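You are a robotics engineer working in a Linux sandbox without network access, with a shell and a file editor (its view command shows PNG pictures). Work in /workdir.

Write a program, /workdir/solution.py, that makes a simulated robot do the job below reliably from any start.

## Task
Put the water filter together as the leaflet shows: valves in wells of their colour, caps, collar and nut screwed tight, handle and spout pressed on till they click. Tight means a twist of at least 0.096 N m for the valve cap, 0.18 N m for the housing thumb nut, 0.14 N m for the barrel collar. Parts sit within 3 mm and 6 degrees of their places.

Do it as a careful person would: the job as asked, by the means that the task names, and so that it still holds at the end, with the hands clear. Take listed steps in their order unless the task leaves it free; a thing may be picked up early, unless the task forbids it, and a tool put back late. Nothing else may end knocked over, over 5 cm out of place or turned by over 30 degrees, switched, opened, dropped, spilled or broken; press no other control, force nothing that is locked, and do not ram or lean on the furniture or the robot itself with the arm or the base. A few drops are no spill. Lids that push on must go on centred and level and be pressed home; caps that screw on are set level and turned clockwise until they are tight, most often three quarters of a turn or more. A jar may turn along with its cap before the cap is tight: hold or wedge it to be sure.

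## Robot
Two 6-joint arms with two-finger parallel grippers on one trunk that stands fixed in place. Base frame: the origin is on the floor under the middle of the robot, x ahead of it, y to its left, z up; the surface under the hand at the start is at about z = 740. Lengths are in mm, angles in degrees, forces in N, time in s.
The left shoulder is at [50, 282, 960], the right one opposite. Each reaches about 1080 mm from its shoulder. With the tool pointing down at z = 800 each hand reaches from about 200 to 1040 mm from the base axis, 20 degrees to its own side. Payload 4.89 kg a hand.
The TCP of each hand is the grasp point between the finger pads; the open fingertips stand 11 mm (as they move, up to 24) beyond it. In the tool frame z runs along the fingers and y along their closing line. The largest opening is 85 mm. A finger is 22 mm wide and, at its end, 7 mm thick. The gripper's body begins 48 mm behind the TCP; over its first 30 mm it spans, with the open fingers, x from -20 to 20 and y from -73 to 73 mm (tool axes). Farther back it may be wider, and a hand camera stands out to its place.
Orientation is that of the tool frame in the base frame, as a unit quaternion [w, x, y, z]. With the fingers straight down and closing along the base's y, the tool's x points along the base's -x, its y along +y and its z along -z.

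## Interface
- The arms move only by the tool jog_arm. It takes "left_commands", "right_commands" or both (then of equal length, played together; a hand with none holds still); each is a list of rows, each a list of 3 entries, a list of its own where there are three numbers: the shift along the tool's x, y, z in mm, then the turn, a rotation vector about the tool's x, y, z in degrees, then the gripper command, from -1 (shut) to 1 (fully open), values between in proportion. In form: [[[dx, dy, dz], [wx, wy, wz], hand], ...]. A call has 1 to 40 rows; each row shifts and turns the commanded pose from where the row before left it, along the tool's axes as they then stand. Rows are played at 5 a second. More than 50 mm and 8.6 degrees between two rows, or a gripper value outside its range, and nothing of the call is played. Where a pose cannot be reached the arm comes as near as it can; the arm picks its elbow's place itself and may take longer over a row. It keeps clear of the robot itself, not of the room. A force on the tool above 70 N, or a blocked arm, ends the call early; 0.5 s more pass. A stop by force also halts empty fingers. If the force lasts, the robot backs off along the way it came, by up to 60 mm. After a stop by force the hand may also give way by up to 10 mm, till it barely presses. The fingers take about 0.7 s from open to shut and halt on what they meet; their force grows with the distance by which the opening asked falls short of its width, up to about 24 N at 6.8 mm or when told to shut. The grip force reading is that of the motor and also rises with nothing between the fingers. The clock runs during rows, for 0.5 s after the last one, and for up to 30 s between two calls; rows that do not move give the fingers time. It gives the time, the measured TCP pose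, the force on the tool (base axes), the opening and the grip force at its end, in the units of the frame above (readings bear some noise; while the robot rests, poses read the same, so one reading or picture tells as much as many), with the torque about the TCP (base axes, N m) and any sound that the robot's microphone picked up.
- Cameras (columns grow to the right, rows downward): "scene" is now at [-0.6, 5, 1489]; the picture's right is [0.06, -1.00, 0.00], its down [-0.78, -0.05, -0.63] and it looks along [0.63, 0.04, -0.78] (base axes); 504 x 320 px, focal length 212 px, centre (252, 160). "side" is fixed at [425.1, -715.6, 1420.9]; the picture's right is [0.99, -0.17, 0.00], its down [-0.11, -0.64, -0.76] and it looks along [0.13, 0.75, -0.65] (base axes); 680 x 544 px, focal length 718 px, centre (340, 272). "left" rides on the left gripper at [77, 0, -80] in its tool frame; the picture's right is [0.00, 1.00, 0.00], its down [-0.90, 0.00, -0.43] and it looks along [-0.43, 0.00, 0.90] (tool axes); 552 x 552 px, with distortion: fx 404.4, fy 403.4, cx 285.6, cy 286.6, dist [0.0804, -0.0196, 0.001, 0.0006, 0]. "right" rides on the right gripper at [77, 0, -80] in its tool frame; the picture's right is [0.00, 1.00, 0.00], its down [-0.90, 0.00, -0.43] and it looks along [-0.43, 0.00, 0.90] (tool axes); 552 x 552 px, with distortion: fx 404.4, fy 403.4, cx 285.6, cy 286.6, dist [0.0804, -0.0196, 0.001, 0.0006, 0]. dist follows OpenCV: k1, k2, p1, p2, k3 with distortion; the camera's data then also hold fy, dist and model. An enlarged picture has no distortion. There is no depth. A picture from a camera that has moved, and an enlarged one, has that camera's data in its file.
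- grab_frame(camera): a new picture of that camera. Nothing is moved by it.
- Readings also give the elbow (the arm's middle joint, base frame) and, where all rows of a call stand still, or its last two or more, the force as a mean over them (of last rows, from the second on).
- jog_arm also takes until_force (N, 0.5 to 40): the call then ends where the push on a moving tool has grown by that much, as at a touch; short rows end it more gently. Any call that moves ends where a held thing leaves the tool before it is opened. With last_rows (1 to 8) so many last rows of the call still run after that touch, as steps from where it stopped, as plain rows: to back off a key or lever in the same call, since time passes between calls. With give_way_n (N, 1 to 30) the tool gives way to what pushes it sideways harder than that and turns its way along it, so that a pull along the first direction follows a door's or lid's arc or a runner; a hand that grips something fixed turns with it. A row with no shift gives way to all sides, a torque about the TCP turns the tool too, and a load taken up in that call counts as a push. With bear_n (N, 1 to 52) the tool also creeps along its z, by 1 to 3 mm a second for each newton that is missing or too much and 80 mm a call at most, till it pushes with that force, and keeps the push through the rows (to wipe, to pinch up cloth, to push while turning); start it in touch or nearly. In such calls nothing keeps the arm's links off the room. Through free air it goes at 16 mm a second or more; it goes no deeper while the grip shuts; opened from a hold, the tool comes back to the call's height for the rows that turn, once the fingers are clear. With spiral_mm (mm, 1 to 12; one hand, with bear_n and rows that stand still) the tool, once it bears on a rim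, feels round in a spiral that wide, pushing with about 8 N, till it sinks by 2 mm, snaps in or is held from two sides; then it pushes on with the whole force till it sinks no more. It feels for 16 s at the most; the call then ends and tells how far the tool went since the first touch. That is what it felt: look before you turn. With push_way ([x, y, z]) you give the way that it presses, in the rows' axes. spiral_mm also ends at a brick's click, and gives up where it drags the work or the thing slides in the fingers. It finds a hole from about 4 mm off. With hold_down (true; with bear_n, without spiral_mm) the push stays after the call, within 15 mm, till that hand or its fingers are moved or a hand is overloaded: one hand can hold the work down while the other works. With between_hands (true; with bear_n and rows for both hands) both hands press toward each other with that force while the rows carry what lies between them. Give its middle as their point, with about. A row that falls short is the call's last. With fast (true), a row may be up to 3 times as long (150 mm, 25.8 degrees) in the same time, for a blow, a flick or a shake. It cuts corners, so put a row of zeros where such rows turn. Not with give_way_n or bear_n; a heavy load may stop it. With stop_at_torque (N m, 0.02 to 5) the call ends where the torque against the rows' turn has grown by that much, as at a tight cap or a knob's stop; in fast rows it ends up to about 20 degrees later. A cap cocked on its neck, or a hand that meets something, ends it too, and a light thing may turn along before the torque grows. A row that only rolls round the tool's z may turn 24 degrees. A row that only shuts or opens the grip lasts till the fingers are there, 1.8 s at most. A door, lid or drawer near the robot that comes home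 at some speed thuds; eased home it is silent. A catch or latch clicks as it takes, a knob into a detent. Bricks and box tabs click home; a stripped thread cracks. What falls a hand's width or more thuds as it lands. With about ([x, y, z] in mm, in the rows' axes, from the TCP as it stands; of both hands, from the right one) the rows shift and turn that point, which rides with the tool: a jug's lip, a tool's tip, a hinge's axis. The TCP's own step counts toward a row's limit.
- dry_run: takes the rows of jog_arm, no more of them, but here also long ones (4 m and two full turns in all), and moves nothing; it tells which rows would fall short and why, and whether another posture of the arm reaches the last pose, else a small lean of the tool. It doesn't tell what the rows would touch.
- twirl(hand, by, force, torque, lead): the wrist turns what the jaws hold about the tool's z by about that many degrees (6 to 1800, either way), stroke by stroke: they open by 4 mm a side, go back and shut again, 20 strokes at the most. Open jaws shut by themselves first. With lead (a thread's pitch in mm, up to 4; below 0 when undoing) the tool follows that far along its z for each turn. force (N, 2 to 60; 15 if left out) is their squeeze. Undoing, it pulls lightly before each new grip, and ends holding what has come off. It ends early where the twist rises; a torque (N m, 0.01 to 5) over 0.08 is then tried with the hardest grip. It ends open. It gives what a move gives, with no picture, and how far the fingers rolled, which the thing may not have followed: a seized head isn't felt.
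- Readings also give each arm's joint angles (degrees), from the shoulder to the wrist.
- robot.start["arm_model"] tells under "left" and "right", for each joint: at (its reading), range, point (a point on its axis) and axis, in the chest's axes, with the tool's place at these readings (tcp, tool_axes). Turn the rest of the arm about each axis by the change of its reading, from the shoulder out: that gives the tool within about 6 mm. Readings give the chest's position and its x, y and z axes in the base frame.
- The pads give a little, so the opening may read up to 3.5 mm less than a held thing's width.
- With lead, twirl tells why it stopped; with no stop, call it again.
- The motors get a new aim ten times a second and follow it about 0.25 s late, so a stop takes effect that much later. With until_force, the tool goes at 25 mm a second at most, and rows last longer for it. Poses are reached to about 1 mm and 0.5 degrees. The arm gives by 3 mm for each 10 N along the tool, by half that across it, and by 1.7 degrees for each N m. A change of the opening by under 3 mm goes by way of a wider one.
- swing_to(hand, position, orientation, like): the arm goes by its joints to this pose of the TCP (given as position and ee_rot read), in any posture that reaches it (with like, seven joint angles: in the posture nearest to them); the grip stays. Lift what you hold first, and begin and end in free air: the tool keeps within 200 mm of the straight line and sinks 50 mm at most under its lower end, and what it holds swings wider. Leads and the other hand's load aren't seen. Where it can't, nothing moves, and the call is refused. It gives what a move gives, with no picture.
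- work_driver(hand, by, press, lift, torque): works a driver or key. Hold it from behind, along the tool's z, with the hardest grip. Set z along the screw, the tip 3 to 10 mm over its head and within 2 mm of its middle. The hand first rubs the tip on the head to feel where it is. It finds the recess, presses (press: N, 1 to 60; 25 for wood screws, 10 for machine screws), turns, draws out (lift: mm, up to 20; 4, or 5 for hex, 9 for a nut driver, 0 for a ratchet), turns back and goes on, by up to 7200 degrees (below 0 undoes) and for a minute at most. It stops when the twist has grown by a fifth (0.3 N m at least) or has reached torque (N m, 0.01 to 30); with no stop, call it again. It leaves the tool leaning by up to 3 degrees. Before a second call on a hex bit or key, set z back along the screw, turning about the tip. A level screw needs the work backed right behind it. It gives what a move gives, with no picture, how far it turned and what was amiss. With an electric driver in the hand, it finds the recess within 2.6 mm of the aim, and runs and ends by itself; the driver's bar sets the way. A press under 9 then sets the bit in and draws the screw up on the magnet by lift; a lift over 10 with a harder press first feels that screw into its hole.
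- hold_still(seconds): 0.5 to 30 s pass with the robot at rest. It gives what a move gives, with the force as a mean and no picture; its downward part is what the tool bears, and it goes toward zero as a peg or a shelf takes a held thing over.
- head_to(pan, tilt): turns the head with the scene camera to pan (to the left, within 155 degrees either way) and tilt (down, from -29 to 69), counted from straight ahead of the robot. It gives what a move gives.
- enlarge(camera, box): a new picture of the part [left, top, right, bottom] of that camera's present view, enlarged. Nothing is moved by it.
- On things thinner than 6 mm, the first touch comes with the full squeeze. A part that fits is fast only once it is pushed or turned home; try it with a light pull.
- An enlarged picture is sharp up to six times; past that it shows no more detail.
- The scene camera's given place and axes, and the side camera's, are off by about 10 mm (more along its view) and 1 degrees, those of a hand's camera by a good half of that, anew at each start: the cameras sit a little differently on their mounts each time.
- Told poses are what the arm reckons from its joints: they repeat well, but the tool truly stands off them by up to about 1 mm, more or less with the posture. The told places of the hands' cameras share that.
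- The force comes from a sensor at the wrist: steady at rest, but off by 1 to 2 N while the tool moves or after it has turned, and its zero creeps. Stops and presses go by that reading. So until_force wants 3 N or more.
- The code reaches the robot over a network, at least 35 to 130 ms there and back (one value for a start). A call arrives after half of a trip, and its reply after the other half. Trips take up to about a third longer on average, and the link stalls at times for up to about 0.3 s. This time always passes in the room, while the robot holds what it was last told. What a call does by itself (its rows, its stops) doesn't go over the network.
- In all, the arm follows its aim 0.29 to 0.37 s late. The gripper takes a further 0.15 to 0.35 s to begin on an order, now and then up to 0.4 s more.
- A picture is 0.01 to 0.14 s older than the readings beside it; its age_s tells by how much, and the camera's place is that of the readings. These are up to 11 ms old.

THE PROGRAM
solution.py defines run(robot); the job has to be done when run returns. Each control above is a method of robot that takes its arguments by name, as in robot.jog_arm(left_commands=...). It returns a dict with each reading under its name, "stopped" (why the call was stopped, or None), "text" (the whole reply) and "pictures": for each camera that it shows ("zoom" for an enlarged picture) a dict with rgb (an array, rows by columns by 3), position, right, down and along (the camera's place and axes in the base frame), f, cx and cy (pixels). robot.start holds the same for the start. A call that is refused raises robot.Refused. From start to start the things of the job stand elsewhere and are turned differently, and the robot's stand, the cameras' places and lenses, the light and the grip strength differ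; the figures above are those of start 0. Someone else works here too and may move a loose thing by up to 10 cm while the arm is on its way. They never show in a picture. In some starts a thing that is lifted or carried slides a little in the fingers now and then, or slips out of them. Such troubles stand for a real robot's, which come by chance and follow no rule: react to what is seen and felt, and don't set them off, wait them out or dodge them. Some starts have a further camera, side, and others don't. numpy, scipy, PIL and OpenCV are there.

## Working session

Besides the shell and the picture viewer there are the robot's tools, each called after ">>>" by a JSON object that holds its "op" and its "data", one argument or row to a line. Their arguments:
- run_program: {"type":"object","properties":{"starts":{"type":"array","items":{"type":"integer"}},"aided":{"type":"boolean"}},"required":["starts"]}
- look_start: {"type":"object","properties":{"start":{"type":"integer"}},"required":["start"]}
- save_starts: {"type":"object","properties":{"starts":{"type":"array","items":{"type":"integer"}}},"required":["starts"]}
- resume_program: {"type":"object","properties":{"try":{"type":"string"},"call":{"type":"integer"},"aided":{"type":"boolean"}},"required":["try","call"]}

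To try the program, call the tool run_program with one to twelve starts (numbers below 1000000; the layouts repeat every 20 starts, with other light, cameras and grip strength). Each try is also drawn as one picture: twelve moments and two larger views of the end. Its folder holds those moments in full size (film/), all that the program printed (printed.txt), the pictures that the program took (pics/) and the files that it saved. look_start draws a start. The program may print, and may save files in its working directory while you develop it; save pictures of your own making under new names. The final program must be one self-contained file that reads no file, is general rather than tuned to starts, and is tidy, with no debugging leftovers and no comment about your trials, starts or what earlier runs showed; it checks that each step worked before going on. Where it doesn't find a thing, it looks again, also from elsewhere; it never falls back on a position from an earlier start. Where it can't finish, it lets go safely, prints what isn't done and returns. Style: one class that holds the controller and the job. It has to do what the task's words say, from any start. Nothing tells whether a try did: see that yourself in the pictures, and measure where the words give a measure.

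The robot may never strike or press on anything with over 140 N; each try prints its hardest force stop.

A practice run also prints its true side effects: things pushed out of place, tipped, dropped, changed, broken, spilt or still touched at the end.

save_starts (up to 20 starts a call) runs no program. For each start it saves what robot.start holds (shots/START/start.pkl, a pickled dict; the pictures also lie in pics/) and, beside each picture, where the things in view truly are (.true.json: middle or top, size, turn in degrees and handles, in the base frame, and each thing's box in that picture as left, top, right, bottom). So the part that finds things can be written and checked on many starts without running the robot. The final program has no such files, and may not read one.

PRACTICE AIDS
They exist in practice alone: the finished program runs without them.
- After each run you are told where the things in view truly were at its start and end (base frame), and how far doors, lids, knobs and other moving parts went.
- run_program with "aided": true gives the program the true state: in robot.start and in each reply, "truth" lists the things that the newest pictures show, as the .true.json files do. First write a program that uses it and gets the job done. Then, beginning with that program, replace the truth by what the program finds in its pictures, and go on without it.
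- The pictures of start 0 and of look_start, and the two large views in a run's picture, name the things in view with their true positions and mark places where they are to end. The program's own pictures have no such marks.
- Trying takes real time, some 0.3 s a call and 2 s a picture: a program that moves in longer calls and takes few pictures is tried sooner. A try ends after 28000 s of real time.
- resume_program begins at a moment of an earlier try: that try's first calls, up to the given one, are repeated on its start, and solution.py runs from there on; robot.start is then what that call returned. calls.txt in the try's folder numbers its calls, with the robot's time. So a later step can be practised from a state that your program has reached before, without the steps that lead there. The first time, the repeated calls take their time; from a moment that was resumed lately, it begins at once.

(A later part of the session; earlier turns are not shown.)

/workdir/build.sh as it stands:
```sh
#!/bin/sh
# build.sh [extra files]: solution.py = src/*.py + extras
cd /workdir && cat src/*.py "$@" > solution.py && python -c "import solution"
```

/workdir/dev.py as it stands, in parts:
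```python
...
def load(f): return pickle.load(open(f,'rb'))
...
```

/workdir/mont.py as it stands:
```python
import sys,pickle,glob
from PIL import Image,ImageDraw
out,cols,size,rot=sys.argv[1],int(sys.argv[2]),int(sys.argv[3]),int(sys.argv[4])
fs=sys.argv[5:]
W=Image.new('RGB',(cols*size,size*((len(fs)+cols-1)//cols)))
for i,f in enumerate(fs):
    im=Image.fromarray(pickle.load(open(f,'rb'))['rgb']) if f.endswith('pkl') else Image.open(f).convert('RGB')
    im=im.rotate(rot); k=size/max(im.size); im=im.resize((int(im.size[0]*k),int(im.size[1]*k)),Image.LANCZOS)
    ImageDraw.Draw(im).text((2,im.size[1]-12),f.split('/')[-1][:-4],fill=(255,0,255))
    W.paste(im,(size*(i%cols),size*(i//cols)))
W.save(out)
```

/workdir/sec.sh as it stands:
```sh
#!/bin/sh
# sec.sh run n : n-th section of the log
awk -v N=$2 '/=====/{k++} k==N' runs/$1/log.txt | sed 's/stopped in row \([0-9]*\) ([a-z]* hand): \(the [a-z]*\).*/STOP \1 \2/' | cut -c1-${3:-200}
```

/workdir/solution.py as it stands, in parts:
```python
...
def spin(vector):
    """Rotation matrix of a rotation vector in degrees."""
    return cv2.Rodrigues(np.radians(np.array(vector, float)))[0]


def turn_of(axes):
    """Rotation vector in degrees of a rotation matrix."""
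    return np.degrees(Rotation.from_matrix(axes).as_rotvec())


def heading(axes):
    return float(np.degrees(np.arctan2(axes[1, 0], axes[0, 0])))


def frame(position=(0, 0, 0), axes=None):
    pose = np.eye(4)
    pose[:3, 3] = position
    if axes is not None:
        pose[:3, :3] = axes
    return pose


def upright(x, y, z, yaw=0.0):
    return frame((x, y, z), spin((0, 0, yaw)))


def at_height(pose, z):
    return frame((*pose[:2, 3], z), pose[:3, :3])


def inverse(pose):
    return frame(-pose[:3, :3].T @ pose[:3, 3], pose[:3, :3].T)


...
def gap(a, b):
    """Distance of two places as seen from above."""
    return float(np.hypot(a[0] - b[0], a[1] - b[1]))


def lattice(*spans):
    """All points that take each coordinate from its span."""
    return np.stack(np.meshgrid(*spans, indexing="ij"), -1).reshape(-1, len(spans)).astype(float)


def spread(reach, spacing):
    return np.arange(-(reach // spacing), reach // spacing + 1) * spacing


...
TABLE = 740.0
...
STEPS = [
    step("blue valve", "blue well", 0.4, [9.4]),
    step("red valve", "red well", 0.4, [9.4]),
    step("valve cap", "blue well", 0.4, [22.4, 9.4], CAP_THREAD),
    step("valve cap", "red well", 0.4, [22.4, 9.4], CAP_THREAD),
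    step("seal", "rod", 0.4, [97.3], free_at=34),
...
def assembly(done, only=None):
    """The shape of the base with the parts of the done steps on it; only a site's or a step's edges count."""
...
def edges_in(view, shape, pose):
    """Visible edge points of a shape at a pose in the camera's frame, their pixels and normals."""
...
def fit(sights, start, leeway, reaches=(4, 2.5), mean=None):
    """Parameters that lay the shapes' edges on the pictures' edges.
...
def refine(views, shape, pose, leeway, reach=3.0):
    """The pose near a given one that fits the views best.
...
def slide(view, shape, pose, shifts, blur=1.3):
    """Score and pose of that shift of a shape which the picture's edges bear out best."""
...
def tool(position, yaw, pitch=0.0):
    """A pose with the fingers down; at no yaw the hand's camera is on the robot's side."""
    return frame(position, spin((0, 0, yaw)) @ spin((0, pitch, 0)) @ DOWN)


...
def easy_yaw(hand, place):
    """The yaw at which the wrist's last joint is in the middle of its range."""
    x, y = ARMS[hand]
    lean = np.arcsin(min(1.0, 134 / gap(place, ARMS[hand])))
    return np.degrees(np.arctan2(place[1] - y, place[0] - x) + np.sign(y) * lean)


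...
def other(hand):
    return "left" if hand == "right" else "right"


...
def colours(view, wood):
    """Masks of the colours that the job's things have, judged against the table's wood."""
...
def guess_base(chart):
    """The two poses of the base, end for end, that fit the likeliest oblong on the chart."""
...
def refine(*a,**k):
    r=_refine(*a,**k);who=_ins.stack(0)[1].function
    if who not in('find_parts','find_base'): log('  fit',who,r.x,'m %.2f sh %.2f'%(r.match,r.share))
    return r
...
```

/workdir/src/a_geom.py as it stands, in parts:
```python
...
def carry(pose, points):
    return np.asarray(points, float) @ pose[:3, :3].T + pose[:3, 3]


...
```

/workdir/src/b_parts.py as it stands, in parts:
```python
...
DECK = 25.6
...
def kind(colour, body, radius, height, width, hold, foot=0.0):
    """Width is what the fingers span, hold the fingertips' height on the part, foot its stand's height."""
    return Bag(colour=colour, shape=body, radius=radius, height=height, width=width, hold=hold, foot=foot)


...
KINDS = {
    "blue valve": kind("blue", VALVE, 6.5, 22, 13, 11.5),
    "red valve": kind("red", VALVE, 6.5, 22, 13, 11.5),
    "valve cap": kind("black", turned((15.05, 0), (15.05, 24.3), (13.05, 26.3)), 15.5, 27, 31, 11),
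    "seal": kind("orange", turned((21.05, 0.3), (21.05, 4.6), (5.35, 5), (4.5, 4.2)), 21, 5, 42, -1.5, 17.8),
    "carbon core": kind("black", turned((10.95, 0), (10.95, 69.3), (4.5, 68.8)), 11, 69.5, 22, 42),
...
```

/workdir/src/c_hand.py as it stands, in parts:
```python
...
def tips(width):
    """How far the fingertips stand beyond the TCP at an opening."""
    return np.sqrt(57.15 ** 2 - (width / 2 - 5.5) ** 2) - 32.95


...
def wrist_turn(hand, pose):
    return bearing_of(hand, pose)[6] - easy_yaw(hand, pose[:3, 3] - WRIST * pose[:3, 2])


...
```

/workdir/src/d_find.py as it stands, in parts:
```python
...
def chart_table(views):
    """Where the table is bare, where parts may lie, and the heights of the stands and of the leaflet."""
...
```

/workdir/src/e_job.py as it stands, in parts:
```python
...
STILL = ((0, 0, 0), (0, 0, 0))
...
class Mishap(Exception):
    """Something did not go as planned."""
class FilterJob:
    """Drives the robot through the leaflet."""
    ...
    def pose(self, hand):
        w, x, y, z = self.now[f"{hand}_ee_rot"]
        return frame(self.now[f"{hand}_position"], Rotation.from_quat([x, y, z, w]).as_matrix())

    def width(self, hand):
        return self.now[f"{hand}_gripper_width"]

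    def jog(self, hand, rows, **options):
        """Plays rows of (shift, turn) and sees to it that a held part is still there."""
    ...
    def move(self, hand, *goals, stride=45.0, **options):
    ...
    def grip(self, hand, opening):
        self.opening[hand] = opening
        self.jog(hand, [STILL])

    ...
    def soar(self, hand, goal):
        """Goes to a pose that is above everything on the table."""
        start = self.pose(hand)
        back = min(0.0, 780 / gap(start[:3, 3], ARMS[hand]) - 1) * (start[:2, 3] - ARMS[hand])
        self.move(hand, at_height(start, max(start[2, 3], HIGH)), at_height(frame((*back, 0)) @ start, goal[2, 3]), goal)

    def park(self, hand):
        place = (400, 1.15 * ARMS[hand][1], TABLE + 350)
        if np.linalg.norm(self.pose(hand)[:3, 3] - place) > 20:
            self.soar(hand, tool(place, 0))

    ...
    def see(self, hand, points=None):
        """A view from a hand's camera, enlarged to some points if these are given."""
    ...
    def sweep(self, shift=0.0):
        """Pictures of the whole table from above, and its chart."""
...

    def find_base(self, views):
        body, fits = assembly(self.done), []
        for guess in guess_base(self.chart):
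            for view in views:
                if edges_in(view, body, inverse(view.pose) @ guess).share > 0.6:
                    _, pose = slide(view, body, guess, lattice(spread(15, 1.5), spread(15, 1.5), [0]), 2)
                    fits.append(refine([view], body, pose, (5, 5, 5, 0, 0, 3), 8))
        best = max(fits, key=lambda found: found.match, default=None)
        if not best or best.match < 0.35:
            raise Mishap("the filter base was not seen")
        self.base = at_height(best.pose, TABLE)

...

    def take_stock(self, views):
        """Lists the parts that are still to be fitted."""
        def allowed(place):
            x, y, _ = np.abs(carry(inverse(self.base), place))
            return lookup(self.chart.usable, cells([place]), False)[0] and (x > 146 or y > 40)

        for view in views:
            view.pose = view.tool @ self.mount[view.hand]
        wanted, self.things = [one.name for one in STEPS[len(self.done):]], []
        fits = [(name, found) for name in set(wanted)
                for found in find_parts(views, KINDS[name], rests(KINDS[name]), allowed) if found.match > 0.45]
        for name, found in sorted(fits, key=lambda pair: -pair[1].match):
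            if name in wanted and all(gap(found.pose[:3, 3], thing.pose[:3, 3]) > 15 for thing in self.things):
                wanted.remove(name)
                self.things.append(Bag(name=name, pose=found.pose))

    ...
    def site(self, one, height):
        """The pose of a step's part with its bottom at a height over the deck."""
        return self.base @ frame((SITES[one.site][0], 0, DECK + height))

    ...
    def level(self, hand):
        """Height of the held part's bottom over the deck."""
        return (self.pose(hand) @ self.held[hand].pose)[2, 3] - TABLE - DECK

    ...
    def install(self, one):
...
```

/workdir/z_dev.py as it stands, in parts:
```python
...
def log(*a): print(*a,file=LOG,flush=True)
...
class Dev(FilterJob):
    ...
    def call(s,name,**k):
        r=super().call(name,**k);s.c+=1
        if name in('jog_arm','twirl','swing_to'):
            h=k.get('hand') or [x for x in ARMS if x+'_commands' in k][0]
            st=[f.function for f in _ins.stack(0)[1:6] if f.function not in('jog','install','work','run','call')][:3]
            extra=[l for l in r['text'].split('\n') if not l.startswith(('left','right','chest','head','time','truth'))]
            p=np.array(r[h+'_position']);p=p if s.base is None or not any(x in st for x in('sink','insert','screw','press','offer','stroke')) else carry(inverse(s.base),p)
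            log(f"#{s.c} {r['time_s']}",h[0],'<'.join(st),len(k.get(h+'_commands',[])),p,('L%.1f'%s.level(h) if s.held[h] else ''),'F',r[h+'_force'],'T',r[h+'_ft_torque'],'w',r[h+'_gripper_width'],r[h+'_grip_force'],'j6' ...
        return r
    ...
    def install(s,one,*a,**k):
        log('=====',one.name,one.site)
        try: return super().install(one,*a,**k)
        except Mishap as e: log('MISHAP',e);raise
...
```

```bash
cd /workdir && ./sec.sh 008_start3 5 | tail -n +8 | head -24;  ./sec.sh 008_start0 5 400| grep 'r insert'; ./sec.sh 008_start0 9 400| grep 'r insert'; ./sec.sh 008_start2 14 | head -16; python mont.py v/m.png 5 360 0 runs/008_start1/*calib*.pkl; grep -v soar runs/008_start1/log.txt | cut -c1-150| tail -12
```

```text
#319 485.3 l grip<pick<fetch 1 [522.1 -88.8 779.1]  F [0.5, 0.0, 0.3] T [0.01, 0.08, 0.0] w 41.2 40.0 j6 -13.2 
#320 487.0 l move<pick<fetch 5 [521.5 -89.  804. ] L17.1 F [0.2, 0.1, -0.4] T [-0.01, 0.04, -0.03] w 41.2 40.6 j6 -13.2 
#321 489.5 l move<travel<offer 9 [ 77.18 -11.08 166.3 ] L119.4 F [2.5, 2.5, -1.9] T [-0.35, 0.44, -0.04] w 41.2 40.0 j6 53.8 
  pic 36 offer
  fit measure_hold [ 0.27  0.59 -0.63  0.    0.    0.  ] m 0.69 sh 0.78
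  fit offer [-0.35 -0.84  0.    0.   -0.   -0.  ] m 0.59 sh 1.00
#323 491.1 l move<offer 3 [ 63.8    0.33 154.6 ] L107.1 F [2.8, 2.7, -1.7] T [-0.36, 0.5, -0.04] w 41.2 40.2 j6 55.5 
#324 492.4 l move<offer 3 [ 63.99   0.38 147.9 ] L100.4 F [2.7, 2.5, -1.9] T [-0.33, 0.49, -0.01] w 41.2 39.8 j6 55.5 
#325 495.0 l sink<insert 24 [ 64.36   0.16 130.2 ] L82.7 F [0.8, 0.0, -1.4] T [0.05, -0.07, -0.02] w 41.2 40.2 j6 55.5 STOP 10 the force
#326 496.2 l sink<insert 15 [ 64.41   0.38 126.6 ] L79.1 F [1.4, -0.2, -0.2] T [0.01, 0.14, -0.01] w 41.2 39.4 j6 55.5 STOP 3 the force
#327 497.5 l sink<insert 14 [ 64.45   0.6  121.6 ] L74.1 F [0.0, -0.2, -0.4] T [-0.02, -0.04, -0.01] w 41.2 39.8 j6 55.5 STOP 4 the force
#328 499.1 l sink<insert 13 [ 64.26   0.55 109.1 ] L61.6 F [0.3, -0.6, -0.9] T [0.05, -0.08, 0.0] w 41.2 39.5 j6 55.5 STOP 5 the force
MISHAP the seal does not go onto the rod
#329 500.5 l grip<let_go 1 [663.1  62.6 849.4]  F [-0.3, -0.2, -0.3] T [0.01, -0.05, 0.0] w 54.8 0.0 j6 55.5 
#330 502.4 l move<let_go 6 [662.5  62.6 965.3]  F [-0.7, -0.1, -0.3] T [0.0, -0.12, -0.01] w 54.8 0.1 j6 55.5 
#331 505.5 l move<soar<sweep 12 [ 701.   369.9 1089.9]  F [-0.3, -1.9, 1.0] T [0.26, -0.11, -0.05] w 84.8 0.1 j6 -6.8 
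  pic 37 sweep
#333 508.2 l move<soar<sweep 9 [ 699.6   89.9 1089. ]  F [-0.1, -1.2, 1.3] T [0.17, -0.08, -0.02] w 84.8 0.1 j6 15.0 
  pic 38 sweep
#335 510.7 l move<soar<sweep 8 [ 450.    90.6 1091.7]  F [0.8, -2.0, 0.8] T [0.28, 0.01, -0.09] w 84.8 0.0 j6 18.6 
  pic 39 sweep
#337 513.3 l move<soar<sweep 9 [ 451.3  370.5 1090.4]  F [0.8, -1.8, 1.2] T [0.23, -0.01, -0.07] w 84.8 0.1 j6 -9.0 
  pic 40 sweep
#339 515.4 l move<soar<park 5 [ 400.4  482.4 1089.4]  F [-1.5, -1.4, 0.9] T [0.19, -0.27, 0.01] w 84.8 0.1 j6 -33.3 
#333 529.0 r insert 2 [65.71 -0.14 74.5 ] L27.7 F [-0.8, 1.0, 1.7] T [-0.13, -0.09, 0.01] w 41.6 23.8 j6 65.2 the right tool went since the first touch: [-1.1, -1.0, 0.0] | stopped in row 2 (right hand): it sank and bears again, or is held from two sides; the commanded pose is now the measured one
#399 650.7 r insert 2 [ 63.38  -0.54 100.8 ] L0.2 F [0.8, -0.7, 0.4] T [-0.05, 0.07, 0.0] w 52.1 23.6 j6 65.3 the right tool went since the first touch: [-0.9, 0.8, -2.9] | stopped in row 2 (right hand): it sank and bears again, or is held from two sides; the commanded pose is now the measured one
===== spout nipple
#585 933.0 l move<soar<park 16 [ 398.6  482.4 1089.6]  F [2.1, 1.0, -0.6] T [-0.18, 0.31, -0.04] w 55.8 0.1 j6 -33.4 
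#586 936.3 r move<travel<pick 13 [ 406.3 -279.6  954.6]  F [2.6, 1.8, -1.8] T [-0.3, 0.5, -0.09] w 85.3 0.1 j6 128.3 
  pic 70 pick
#588 938.2 r move<pick<fetch 5 [ 407.  -280.6  851.1]  F [2.6, 2.3, -1.6] T [-0.35, 0.55, -0.08] w 39.4 0.0 j6 128.1 
  pic 71 pick
  fit pick [ 0.18  0.33 -0.   -0.   -0.    0.09] m 0.61 sh 1.00
#590 942.9 r move<pick<fetch 19 [ 407.7 -279.4  769.5]  F [0.3, -0.2, 0.4] T [0.02, 0.02, -0.01] w 39.4 0.0 j6 128.3 
#591 944.5 r grip<pick<fetch 1 [ 407.6 -279.4  769.5]  F [0.1, -0.2, 0.2] T [0.03, 0.0, -0.02] w 22.8 29.0 j6 128.3 
#592 946.2 r move<pick<fetch 5 [ 406.6 -279.5  794.7] L-0.4 F [0.0, 0.0, -0.6] T [0.02, 0.0, -0.02] w 22.8 29.1 j6 128.3 
#593 948.8 r move<travel<offer 16 [185.24 -80.8   79.7 ] L24.6 F [-1.2, -1.2, 1.3] T [0.2, -0.2, 0.01] w 0.0 23.4 j6 8.5 STOP 11 the held
MISHAP the spout slipped out of the fingers
#594 950.1 r grip<let_go 1 [ 516.6 -193.8  819.2]  F [-0.9, -1.1, 0.9] T [0.18, -0.19, 0.03] w 13.9 0.0 j6 9.2 
#595 952.2 r move<let_go 7 [ 516.6 -193.7  965.4]  F [-1.1, -0.6, 0.3] T [0.12, -0.25, 0.02] w 13.9 0.0 j6 9.1 
#596 955.3 r move<soar<park 12 [ 400.2 -482.9 1089.7]  F [-1.3, -0.3, 0.1] T [0.09, -0.27, 0.04] w 85.3 0.0 j6 -33.4 
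#597 958.0 l move<soar<sweep 10 [ 700.1  370.  1089.6]  F [1.0, 1.0, 0.6] T [-0.2, 0.12, 0.01] w 85.3 0.2 j6 -6.4 
  pic 5 sweep
  pic 6 sweep
  pic 7 sweep
  pic 8 calibrate
#21 32.7 r move<calibrate<calibrate 6 [523.6 -74.8 930.3]  F [-0.5, -3.3, -1.6] T [0.47, -0.15, 0.08] w 85.1 0.0 j6 -56.5 
  pic 9 calibrate
#23 34.9 r move<calibrate<calibrate 7 [523.8 -73.9 929.6]  F [0.2, -0.3, 0.2] T [0.07, 0.01, -0.04] w 85.1 0.1 j6 23.4 
  pic 10 calibrate
#25 37.1 r move<calibrate<calibrate 7 [523.  -74.3 929.6]  F [0.5, 2.8, 1.7] T [-0.4, 0.18, -0.15] w 85.1 0.2 j6 103.0 
  pic 11 calibrate
#27 38.9 r move<calibrate<calibrate 5 [ 522.5  -73.9 1050.8]  F [0.0, 3.0, 0.8] T [-0.45, 0.11, -0.14] w 85.1 0.2 j6 103.6 
  pic 12 calibrate
```

View /workdir/v/m.png

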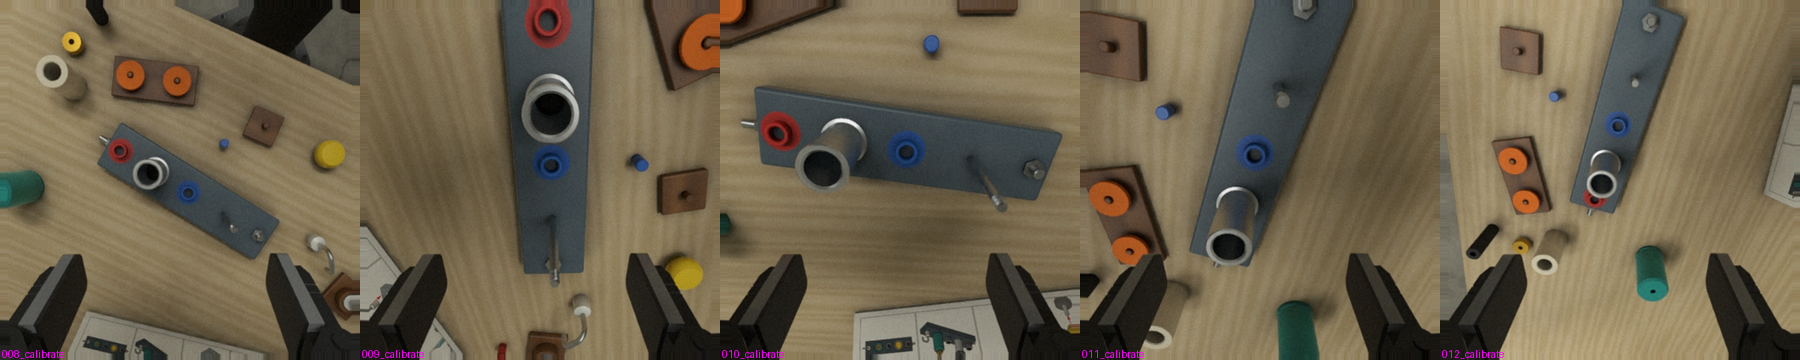

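```bash
cd /workdir && ./sec.sh 008_start2 9 | grep 'truth\|sink'; ./sec.sh 008_start2 10 | grep -v '^total' | sed 's/roll<regrip<screw/back/; s/grip<regrip<screw/grip/; s/roll<screw/ROLL/' | tail -n 44; cat > q.py <<'E'
from dev import *
from solution import *
for d in ('008_start2','008_start0','008_start3'):
  prev=None
  for f in sorted(glob.glob(f'runs/{d}/*_offer.pkl')+glob.glob(f'runs/{d}/*_inspect.pkl')):
    p=load(f);one=STEPS[p['done']]
    if one.thread: print(f,one.name,[(t['yaw'],t['centre']) for t in p['truth'] if t['name']==one.name and gap(t['centre'],p['tool'][:3,3])<40],round(heading(p['tool'])))
E
python q.py; grep -A12 'housing thumb nut' runs/006_start5/printed.txt | grep truth | head -3
```

```text
#381 591.3 r sink<insert 40 [ 63.64  -0.33 103.9 ] L3.8 F [-0.8, -0.8, 0.2] T [0.02, -0.06, -0.01] w 52.4 28.1 j6 -27.8 STOP 38 the force
#382 592.9 r sink<insert 6 [ 63.54  -0.33 101.2 ] L1.1 F [0.3, 0.0, 0.4] T [0.03, 0.03, 0.01] w 52.4 28.5 j6 -27.8 STOP 5 the force
    truth filter base [-6.45 -0.98 61.  ] -92.0 0 [740.0, 863.0]
    truth filter housing [63.57 -0.36 68.  ] -100.0 0 [766.0, 850.0]
#460 727.2 r ROLL 3 [ 65.12   0.64 133.4 ]  F [3.2, -0.3, 2.7] T [-0.21, 0.23, 0.08] w 29.6 28.2 j6 38.6 
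#461 728.5 r ROLL 3 [ 65.12   0.74 133.5 ]  F [1.1, -0.8, 4.1] T [-0.19, 0.36, 0.15] w 29.6 28.5 j6 42.0 
#462 729.8 r ROLL 3 [ 65.12   0.74 133.4 ]  F [0.6, -3.2, 4.0] T [-0.22, 0.38, 0.11] w 29.9 28.6 j6 44.9 
#463 731.1 r ROLL 3 [ 65.12   0.54 133.4 ]  F [0.0, -3.0, 3.7] T [-0.18, 0.37, 0.11] w 29.9 28.7 j6 47.9 
#464 732.4 r ROLL 3 [ 65.22   0.64 133.4 ]  F [2.7, -2.7, 3.5] T [-0.23, 0.29, 0.05] w 29.6 28.9 j6 51.0 
#465 733.7 r ROLL 3 [ 65.04   0.13 133.5 ]  F [0.0, -2.7, 3.3] T [-0.24, 0.36, 0.15] w 28.9 28.5 j6 63.0 
#466 735.0 r ROLL 3 [ 64.94   0.13 133.5 ]  F [0.5, -0.3, 4.0] T [-0.2, 0.36, 0.15] w 29.2 28.7 j6 65.7 
#467 736.3 r ROLL 3 [ 65.04   0.13 133.4 ]  F [1.1, 0.2, 3.0] T [-0.25, 0.27, 0.25] w 29.2 29.0 j6 68.5 
#468 737.6 r ROLL 3 [ 64.55  -0.09 133.5 ]  F [0.7, -0.9, 3.0] T [-0.14, 0.24, 0.21] w 29.2 28.8 j6 71.5 
#469 738.9 r ROLL 3 [ 64.45  -0.19 133.5 ]  F [1.7, 0.0, 3.6] T [-0.19, 0.5, 0.17] w 29.6 29.4 j6 74.6 
#470 740.2 r ROLL 3 [ 64.35  -0.29 133.5 ]  F [1.8, 0.1, 3.0] T [-0.18, 0.47, 0.13] w 29.6 28.4 j6 77.4 
#471 741.5 r ROLL 3 [ 64.45  -0.19 133.5 ]  F [1.7, 0.1, 3.8] T [-0.28, 0.47, 0.13] w 29.9 29.4 j6 80.8 
#472 742.9 r ROLL 3 [ 64.07  -0.6  133.8 ]  F [-1.9, 0.5, 3.9] T [-0.25, 0.4, 0.06] w 29.9 28.8 j6 83.9 
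#473 744.2 r ROLL 3 [ 63.96  -0.51 133.9 ]  F [-1.2, 0.0, 4.2] T [-0.21, 0.48, 0.02] w 29.2 29.0 j6 96.1 
#474 745.5 r ROLL 3 [ 63.44  -0.03 133.8 ]  F [0.0, 3.7, 3.8] T [-0.21, 0.52, 0.12] w 29.6 27.8 j6 107.7 
#475 746.8 r ROLL 3 [ 63.54  -0.02 133.7 ]  F [1.8, 3.1, 3.2] T [-0.22, 0.41, 0.12] w 29.6 29.1 j6 110.5 
#476 748.1 r ROLL 3 [ 63.44   0.07 133.7 ]  F [2.3, 3.7, 2.7] T [-0.23, 0.42, 0.09] w 29.9 29.1 j6 113.7 
#477 749.4 r ROLL 3 [ 63.44   0.07 133.7 ]  F [2.1, 3.8, 3.1] T [-0.21, 0.46, 0.05] w 29.9 29.3 j6 116.6 
#478 750.8 r ROLL 3 [ 63.73   0.38 133.7 ]  F [2.1, 3.0, 3.5] T [-0.32, 0.44, 0.05] w 29.2 29.0 j6 129.0 
#479 752.1 r ROLL 3 [ 63.62   0.68 133.6 ]  F [2.2, 3.9, 5.8] T [-0.3, 0.41, 0.14] w 29.6 28.9 j6 140.7 
#480 753.0 r screw 1 [ 63.62   0.68 133.6 ]  F [3.2, 4.9, -0.9] T [-0.35, 0.32, 0.08] w 29.6 28.9 j6 140.8 
#481 754.3 r grip 1 [ 64.72   0.52 133.5 ]  F [2.3, 1.7, -1.2] T [-0.3, 0.5, -0.09] w 40.5 0.0 j6 140.8 
#482 757.6 r back 13 [ 64.33   0.41 133.5 ]  F [0.2, 0.2, -0.2] T [0.01, 0.05, -0.01] w 40.5 0.0 j6 -150.0 
#483 759.1 r grip 1 [ 64.84   0.22 133.6 ]  F [-1.7, -3.3, 1.7] T [0.03, 0.11, -0.06] w 29.9 28.6 j6 -149.9 
#484 760.4 r screw 3 [ 64.94   0.23 133.6 ]  F [-1.1, -1.9, 4.1] T [0.09, 0.09, -0.06] w 29.9 29.0 j6 -149.9 
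#485 761.8 r ROLL 3 [ 64.92   0.63 133.4 ]  F [-0.3, -1.6, 5.7] T [-0.09, 0.04, 0.1] w 29.6 29.5 j6 -146.9 
#486 763.1 r ROLL 3 [ 65.11   0.94 133.7 ]  F [1.1, -4.5, 3.7] T [-0.11, 0.0, 0.01] w 29.6 29.1 j6 -143.6 
#487 764.4 r ROLL 3 [ 65.13   0.44 133.5 ]  F [-2.1, -5.0, 6.9] T [-0.03, 0.05, 0.26] w 29.2 28.9 j6 -132.1 
#488 765.7 r ROLL 3 [ 65.42   0.75 133.5 ]  F [0.4, -5.2, 4.2] T [0.02, -0.12, 0.23] w 29.6 28.8 j6 -129.0 
#489 767.0 r ROLL 3 [ 65.24   0.24 133.5 ]  F [0.4, -4.0, 4.0] T [-0.01, 0.03, 0.19] w 29.6 28.7 j6 -126.1 
#490 768.3 r ROLL 3 [ 65.33   0.44 133.5 ]  F [-2.2, -4.5, 6.7] T [-0.07, 0.09, 0.16] w 29.9 28.8 j6 -122.8 
#491 769.6 r ROLL 3 [ 65.14   0.04 133.5 ]  F [-2.3, -3.5, 4.7] T [-0.06, 0.07, 0.16] w 29.9 28.6 j6 -119.8 
#492 770.9 r ROLL 3 [ 65.05  -0.07 133.5 ]  F [-2.8, -4.3, 6.2] T [-0.07, 0.02, 0.12] w 29.9 28.6 j6 -116.9 
#493 772.2 r ROLL 3 [ 65.14   0.04 133.4 ]  F [-0.5, -1.7, 4.0] T [-0.09, 0.05, 0.13] w 29.6 28.8 j6 -114.0 
#494 773.5 r ROLL 3 [ 64.55  -0.29 133.3 ]  F [-1.7, -1.8, 6.2] T [-0.02, 0.08, 0.08] w 29.6 28.8 j6 -110.8 
#495 774.8 r ROLL 3 [ 64.55  -0.29 133.3 ]  F [-2.0, -1.9, 6.3] T [0.01, -0.01, 0.03] w 29.2 28.6 j6 -107.8 
#496 775.7 r screw 1 [ 64.55  -0.29 133.3 ]  F [0.1, -0.8, 0.4] T [0.02, 0.02, 0.0] w 29.2 28.9 j6 -107.8 
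#497 777.0 r grip<let_go 1 [602.  -75.9 873.2]  F [0.5, 0.3, -0.5] T [-0.05, 0.09, -0.01] w 43.2 0.1 j6 -107.8 
#498 779.1 r move<let_go 6 [601.7 -75.9 965.2]  F [0.1, 0.4, -0.7] T [-0.05, 0.05, -0.02] w 43.2 0.1 j6 -107.8 
  pic 57 inspect
  fit inspect [ 0.08 -0.18  0.    0.    0.    0.26] m 0.71 sh 0.77
  fit inspect [-0.   -0.   -0.51  0.    0.   -0.  ] m 0.69 sh 1.00
    truth filter base [-6.45 -0.97 61.  ] -92.0 0 [740.0, 863.0]
    truth housing thumb nut [ 64.58  -0.64 117.  ] 79.0 0 [850.0, 865.0]
runs/008_start2/028_offer.pkl valve cap [(102.0, [596.0, -2.0, 823.0])] -52
runs/008_start2/029_inspect.pkl valve cap [(103.0, [604.0, -12.0, 780.0])] -99
runs/008_start2/032_offer.pkl valve cap [(-62.0, [616.0, 99.0, 823.0])] 128
runs/008_start2/033_inspect.pkl valve cap [(-62.0, [608.0, 108.0, 780.0])] 96
runs/008_start2/056_offer.pkl housing thumb nut [(166.0, [610.0, -65.0, 893.0])] -132
runs/008_start2/057_inspect.pkl housing thumb nut [(79.0, [602.0, -76.0, 857.0])] -52
runs/008_start2/064_offer.pkl barrel collar [(-151.0, [619.0, 62.0, 908.0])] -132
runs/008_start2/065_inspect.pkl barrel collar [(153.0, [606.0, 48.0, 840.0])] 139
runs/008_start0/028_offer.pkl valve cap [(172.0, [610.0, -46.0, 824.0])] -49
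runs/008_start0/029_inspect.pkl valve cap [(-64.0, [617.0, -56.0, 781.0])] -51
runs/008_start0/032_offer.pkl valve cap [(-169.0, [620.0, 54.0, 826.0])] 131
runs/008_start0/033_inspect.pkl valve cap [(-170.0, [614.0, 64.0, 780.0])] 87
runs/008_start0/056_offer.pkl housing thumb nut [(178.0, [625.0, -129.0, 892.0])] 131
runs/008_start0/057_inspect.pkl housing thumb nut [(3.0, [618.0, -121.0, 859.0])] -110
runs/008_start0/064_offer.pkl barrel collar [(-133.0, [629.0, -11.0, 908.0])] 131
runs/008_start0/065_inspect.pkl barrel collar [(111.0, [615.0, 3.0, 840.0])] 88
runs/008_start3/028_offer.pkl valve cap [(-29.0, [652.0, -10.0, 824.0])] 116
runs/008_start3/029_inspect.pkl valve cap [(-29.0, [648.0, 1.0, 780.0])] 74
runs/008_start3/032_offer.pkl valve cap [(-88.0, [613.0, -104.0, 824.0])] -65
runs/008_start3/033_inspect.pkl valve cap [(68.0, [619.0, -116.0, 781.0])] -123
    truth filter base [-7.48 -0.21 61.02] -88.0 0 [740.0, 863.0]
    truth housing thumb nut [ 63.53  -2.02 117.02] -21.0 0 [850.0, 865.0]
    truth filter base [-7.48 -0.21 61.02] -88.0 0 [740.0, 863.0]
```

```bash
cd /workdir && cat >> dev.py <<'E'
def view(f):
    import solution as S
    p=load(f);v=S.Bag(**p);v.rgb=v.rgb.astype(np.float32)
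    if v.wood is not None: v.colours=S.colours(v,v.wood)
    return v
E
python - <<'E'
s=open('src/e_job.py').read()
i=s.index('    def find_base');j=s.index('    def take_stock')
s=s[:i]+'''    def spot_base(self, view, guess):
        """The base's fit in one view, within a finger's width of a guess."""
        body, span = assembly(self.done), spread(21, 1.5)
        tried = [slide(view, body, guess @ upright(0, 0, 0, yaw), lattice(span, span, spread(12, 4)), 2)
                 for yaw in spread(4, 2)]
        return refine([view], body, max(tried, key=lambda pair: pair[0])[1], (5, 5, 5, 0, 0, 3), 6)

    def find_base(self, views):
        fits = [self.spot_base(view, guess) for guess in guess_base(self.chart) for view in views
                if edges_in(view, assembly(self.done), inverse(view.pose) @ guess).share > 0.6]
        best = max(fits, key=lambda found: found.match, default=None)
        if not best or best.match < 0.35:
            raise Mishap("the filter base was not seen")
        self.base = at_height(best.pose, TABLE)

    def calibrate(self, hand):
        """Measures how the hand's camera really sits, from pictures of the base taken all round it."""
        self.park(other(hand))
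        place, body = self.base[:2, 3], assembly([])
        self.soar(hand, tool((*place, TABLE + 320), easy_yaw(hand, place), 20))
        views = [self.see(hand)]
        for yaw, height in ((80, 190), (0, 190), (-80, 190), (-80, 310)):
            self.move(hand, tool((*place, TABLE + height), yaw))
            views.append(self.see(hand))
        self.solve_mount(hand, views)

    def solve_mount(self, hand, views):
        body, seen = assembly([]), [self.spot_base(view, self.base).pose for view in views]
        rough = np.linalg.lstsq(np.vstack([np.c_[-view.pose[:3, :3], np.eye(3, 2)] for view in views]),
                                np.hstack([pose[:3, 3] - (0, 0, TABLE) for pose in seen]), rcond=None)[0]

        def sight(view):
            return view, body, lambda x: inverse(view.pose @ frame(x[:3], spin(x[3:6]))) @ upright(*x[6:])

        found = fit([sight(view) for view in views], [*rough[:3], 0, 0, 0, *rough[3:], TABLE, heading(seen[2])],
                    [5, 5, 5, 1, 1, 1, 6, 6, 0.01, 2], (14, 10, 8, 6, 4, 3, 2.5))
        if found.match < 0.5:
            raise Mishap(f"the {hand} camera could not be measured")
        self.mount[hand] = self.mount[hand] @ frame(found.x[:3], spin(found.x[3:6]))
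        self.base = upright(*found.x[6:])

'''+s[j:]
s=s.replace("        place, body = self.base[:2, 3], assembly([])\n","        place = self.base[:2, 3]\n")
open('src/e_job.py','w').write(s)
E
./build.sh; cat > q.py <<'E'
from dev import *
from solution import *
import time
for d in ('008_start1','008_start0'):
    V=[view(f) for f in sorted(glob.glob(f'runs/{d}/*_calibrate.pkl'))][:5]
    J=FilterJob.__new__(FilterJob);J.done=[];J.base=V[0].base;J.mount={'right':np.eye(4)};print(J.base[:3,3],heading(J.base))
    for v in V: r=J.spot_base(v,J.base);print(r.pose[:3,3],heading(r.pose),r.match)
    t=time.time();J.solve_mount('right',V);print(J.mount['right'][:3,3],turn_of(J.mount['right'][:3,:3]),J.base[:3,3],heading(J.base),time.time()-t)
E
python q.py
```

```text
[523.31 -74.23 740.  ] 81.34131376972918
[523.98 -70.07 733.94] 81.37084446940892 0.7605985037406484
[521.83 -59.85 737.06] 81.49432502636947 0.8263579697239537
[525.26 -74.02 737.22] 81.43176858178361 0.7707692307692308
[511.64 -79.98 737.03] 81.3761812138531 0.839572192513369
[511.32 -79.9  736.87] 81.4448989656951 0.7722772277227723
[ 5.62 -8.57 -7.23] [-0.15 -0.14  0.38] [514.98 -68.97 740.  ] 81.05577051440542 3.2925829887390137
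[614.67 -58.21 740.  ] -88.99672374977915
[614.61 -59.22 746.62] -88.73533814425562 0.7868263473053893
[617.42 -60.75 745.78] -88.95635816738529 0.8354700854700855
[612.06 -59.09 745.78] -88.82490503034329 0.8151197604790419
[612.39 -53.42 745.56] -88.68238124407021 0.8128964059196617
[612.52 -52.76 745.43] -88.71966957664952 0.8395061728395061
[ 3.39 -0.2   6.71] [-0.26 -0.18  0.06] [615.66 -56.48 740.  ] -88.87142449891786 3.363750696182251
```

```bash
cd /workdir && sed -i 's/spread(21, 1.5)/spread(28, 2)/; s/lattice(span, span, spread(12, 4))/lattice(span, span, spread(16, 4))/' src/e_job.py && python - <<'E'
s=open('z_dev.py').read()
s=s.replace("('L%.1f'%s.level(h) if s.held[h] else '')","('L'+str(carry(inverse(s.site(s.one,0)),(s.pose(h)@s.held[h].pose)[:3,3]).round(1)) if s.held[h] else '')")
s=s.replace("log('=====',one.name,one.site)","log('=====',one.name,one.site);s.one=one")
open('z_dev.py','w').write(s)
E
cat > z_exp.py <<'E'
KINDS['housing thumb nut'].hold=5
class Exp(Dev):
    def screw(s,h,one):
        th=one.thread;w=s.width(h);total=0
        place=s.site(one,0)[:3,3];easy=easy_yaw(h,place);u=wrist_turn(h,s.pose(h))
        if 'well' in one.site:
            c=u-((u+easy-heading(s.base)+90)%180-90);hi,lo=min(c+44,165),max(c-44,-165)
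        else: hi,lo=160,-160
        def roll(a,per,lead,dz=0,**k):
            n=int(abs(a)/per)+1
            return s.jog(h,[((0,0,(dz+lead*a/360)/n),(0,0,a/n))]*n+[STILL]*k.pop('still',0),**k)
        def regrip():
            s.held[h]=None;s.grip(h,w+11)
            z=TABLE+DECK+max(th.start-th.pitch*total/360,one.seat)+one.kind.hold+tips(w)
            roll(wrist_turn(h,s.pose(h))-hi,36,0,dz=s.pose(h)[2,3]-z,fast=True);s.grip(h,0)
        tz=lambda:s.now[h+'_ft_torque'][2]
        goal=th.turns*360-50
        while total<goal-2:
            a=min(wrist_turn(h,s.pose(h))-lo,goal-total);u=wrist_turn(h,s.pose(h))
            r=roll(a,23.9,th.pitch,stop_at_torque=0.15);total+=u-wrist_turn(h,s.pose(h))
            log('total',total);regrip()
        for k in range(3):
            s.jog(h,[((0,0,4),(0,0,0))]+[STILL]*2);t0=tz();log('zero',t0)
            for i in range(9):
                roll(9,13,th.pitch*(k==0),still=2);total+=9;log('total',round(total),'twist',round(tz()-t0,3))
            s.jog(h,[((0,0,-4),(0,0,0))]);regrip()
            s.see(h);log('truth',[(t['name'],t['yaw'],t['foot_top_z']) for t in s.now['truth'] if t['name'] in(one.name,'filter base')])
    def inspect(s,h,one):
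        try: super().inspect(h,one)
        except Mishap as e: log('IGNORED',e);print('ignored',e)
    def work(s):
        views=s.sweep();s.find_base(views)
        for h in('right','left'): s.calibrate(h)
        s.take_stock(views);s.chart=chart_table(views);s.one=STEPS[0]
        h='left';rng=np.random.default_rng(1)
        for k in range(6):
            G=tool(s.base[:3,3]+(0,0,200),rng.uniform(-90,90));o=[]
            def go(P,z,**k): s.move(h,P,**k);o.append((s.pose(h)[:3,3]-G[:3,3]-(0,0,z)).round(1))
            s.move(h,G@frame((-14,0,-22)));up=lambda z:frame((0,0,z))@G
            go(up(14),14)
            if k%2: s.jog(h,[STILL]*2);o.append((s.pose(h)[:3,3]-G[:3,3]-(0,0,14)).round(1))
            go(up(8) if k<3 else frame((0,0,-6))@s.pose(h),8);go(up(3),3);go(frame((0,0,-6))@s.pose(h),-3,stride=1.2,until_force=9);go(frame((0,0,-20))@s.pose(h),-23,stride=4.5,until_force=9)
            log('MISS',*o)
        for i in(9,11,2):
            s.install(STEPS[i]);s.done.append(STEPS[i])
JOB=Exp
E
./build.sh z_dev.py z_exp.py
```

```text
(no output)
```

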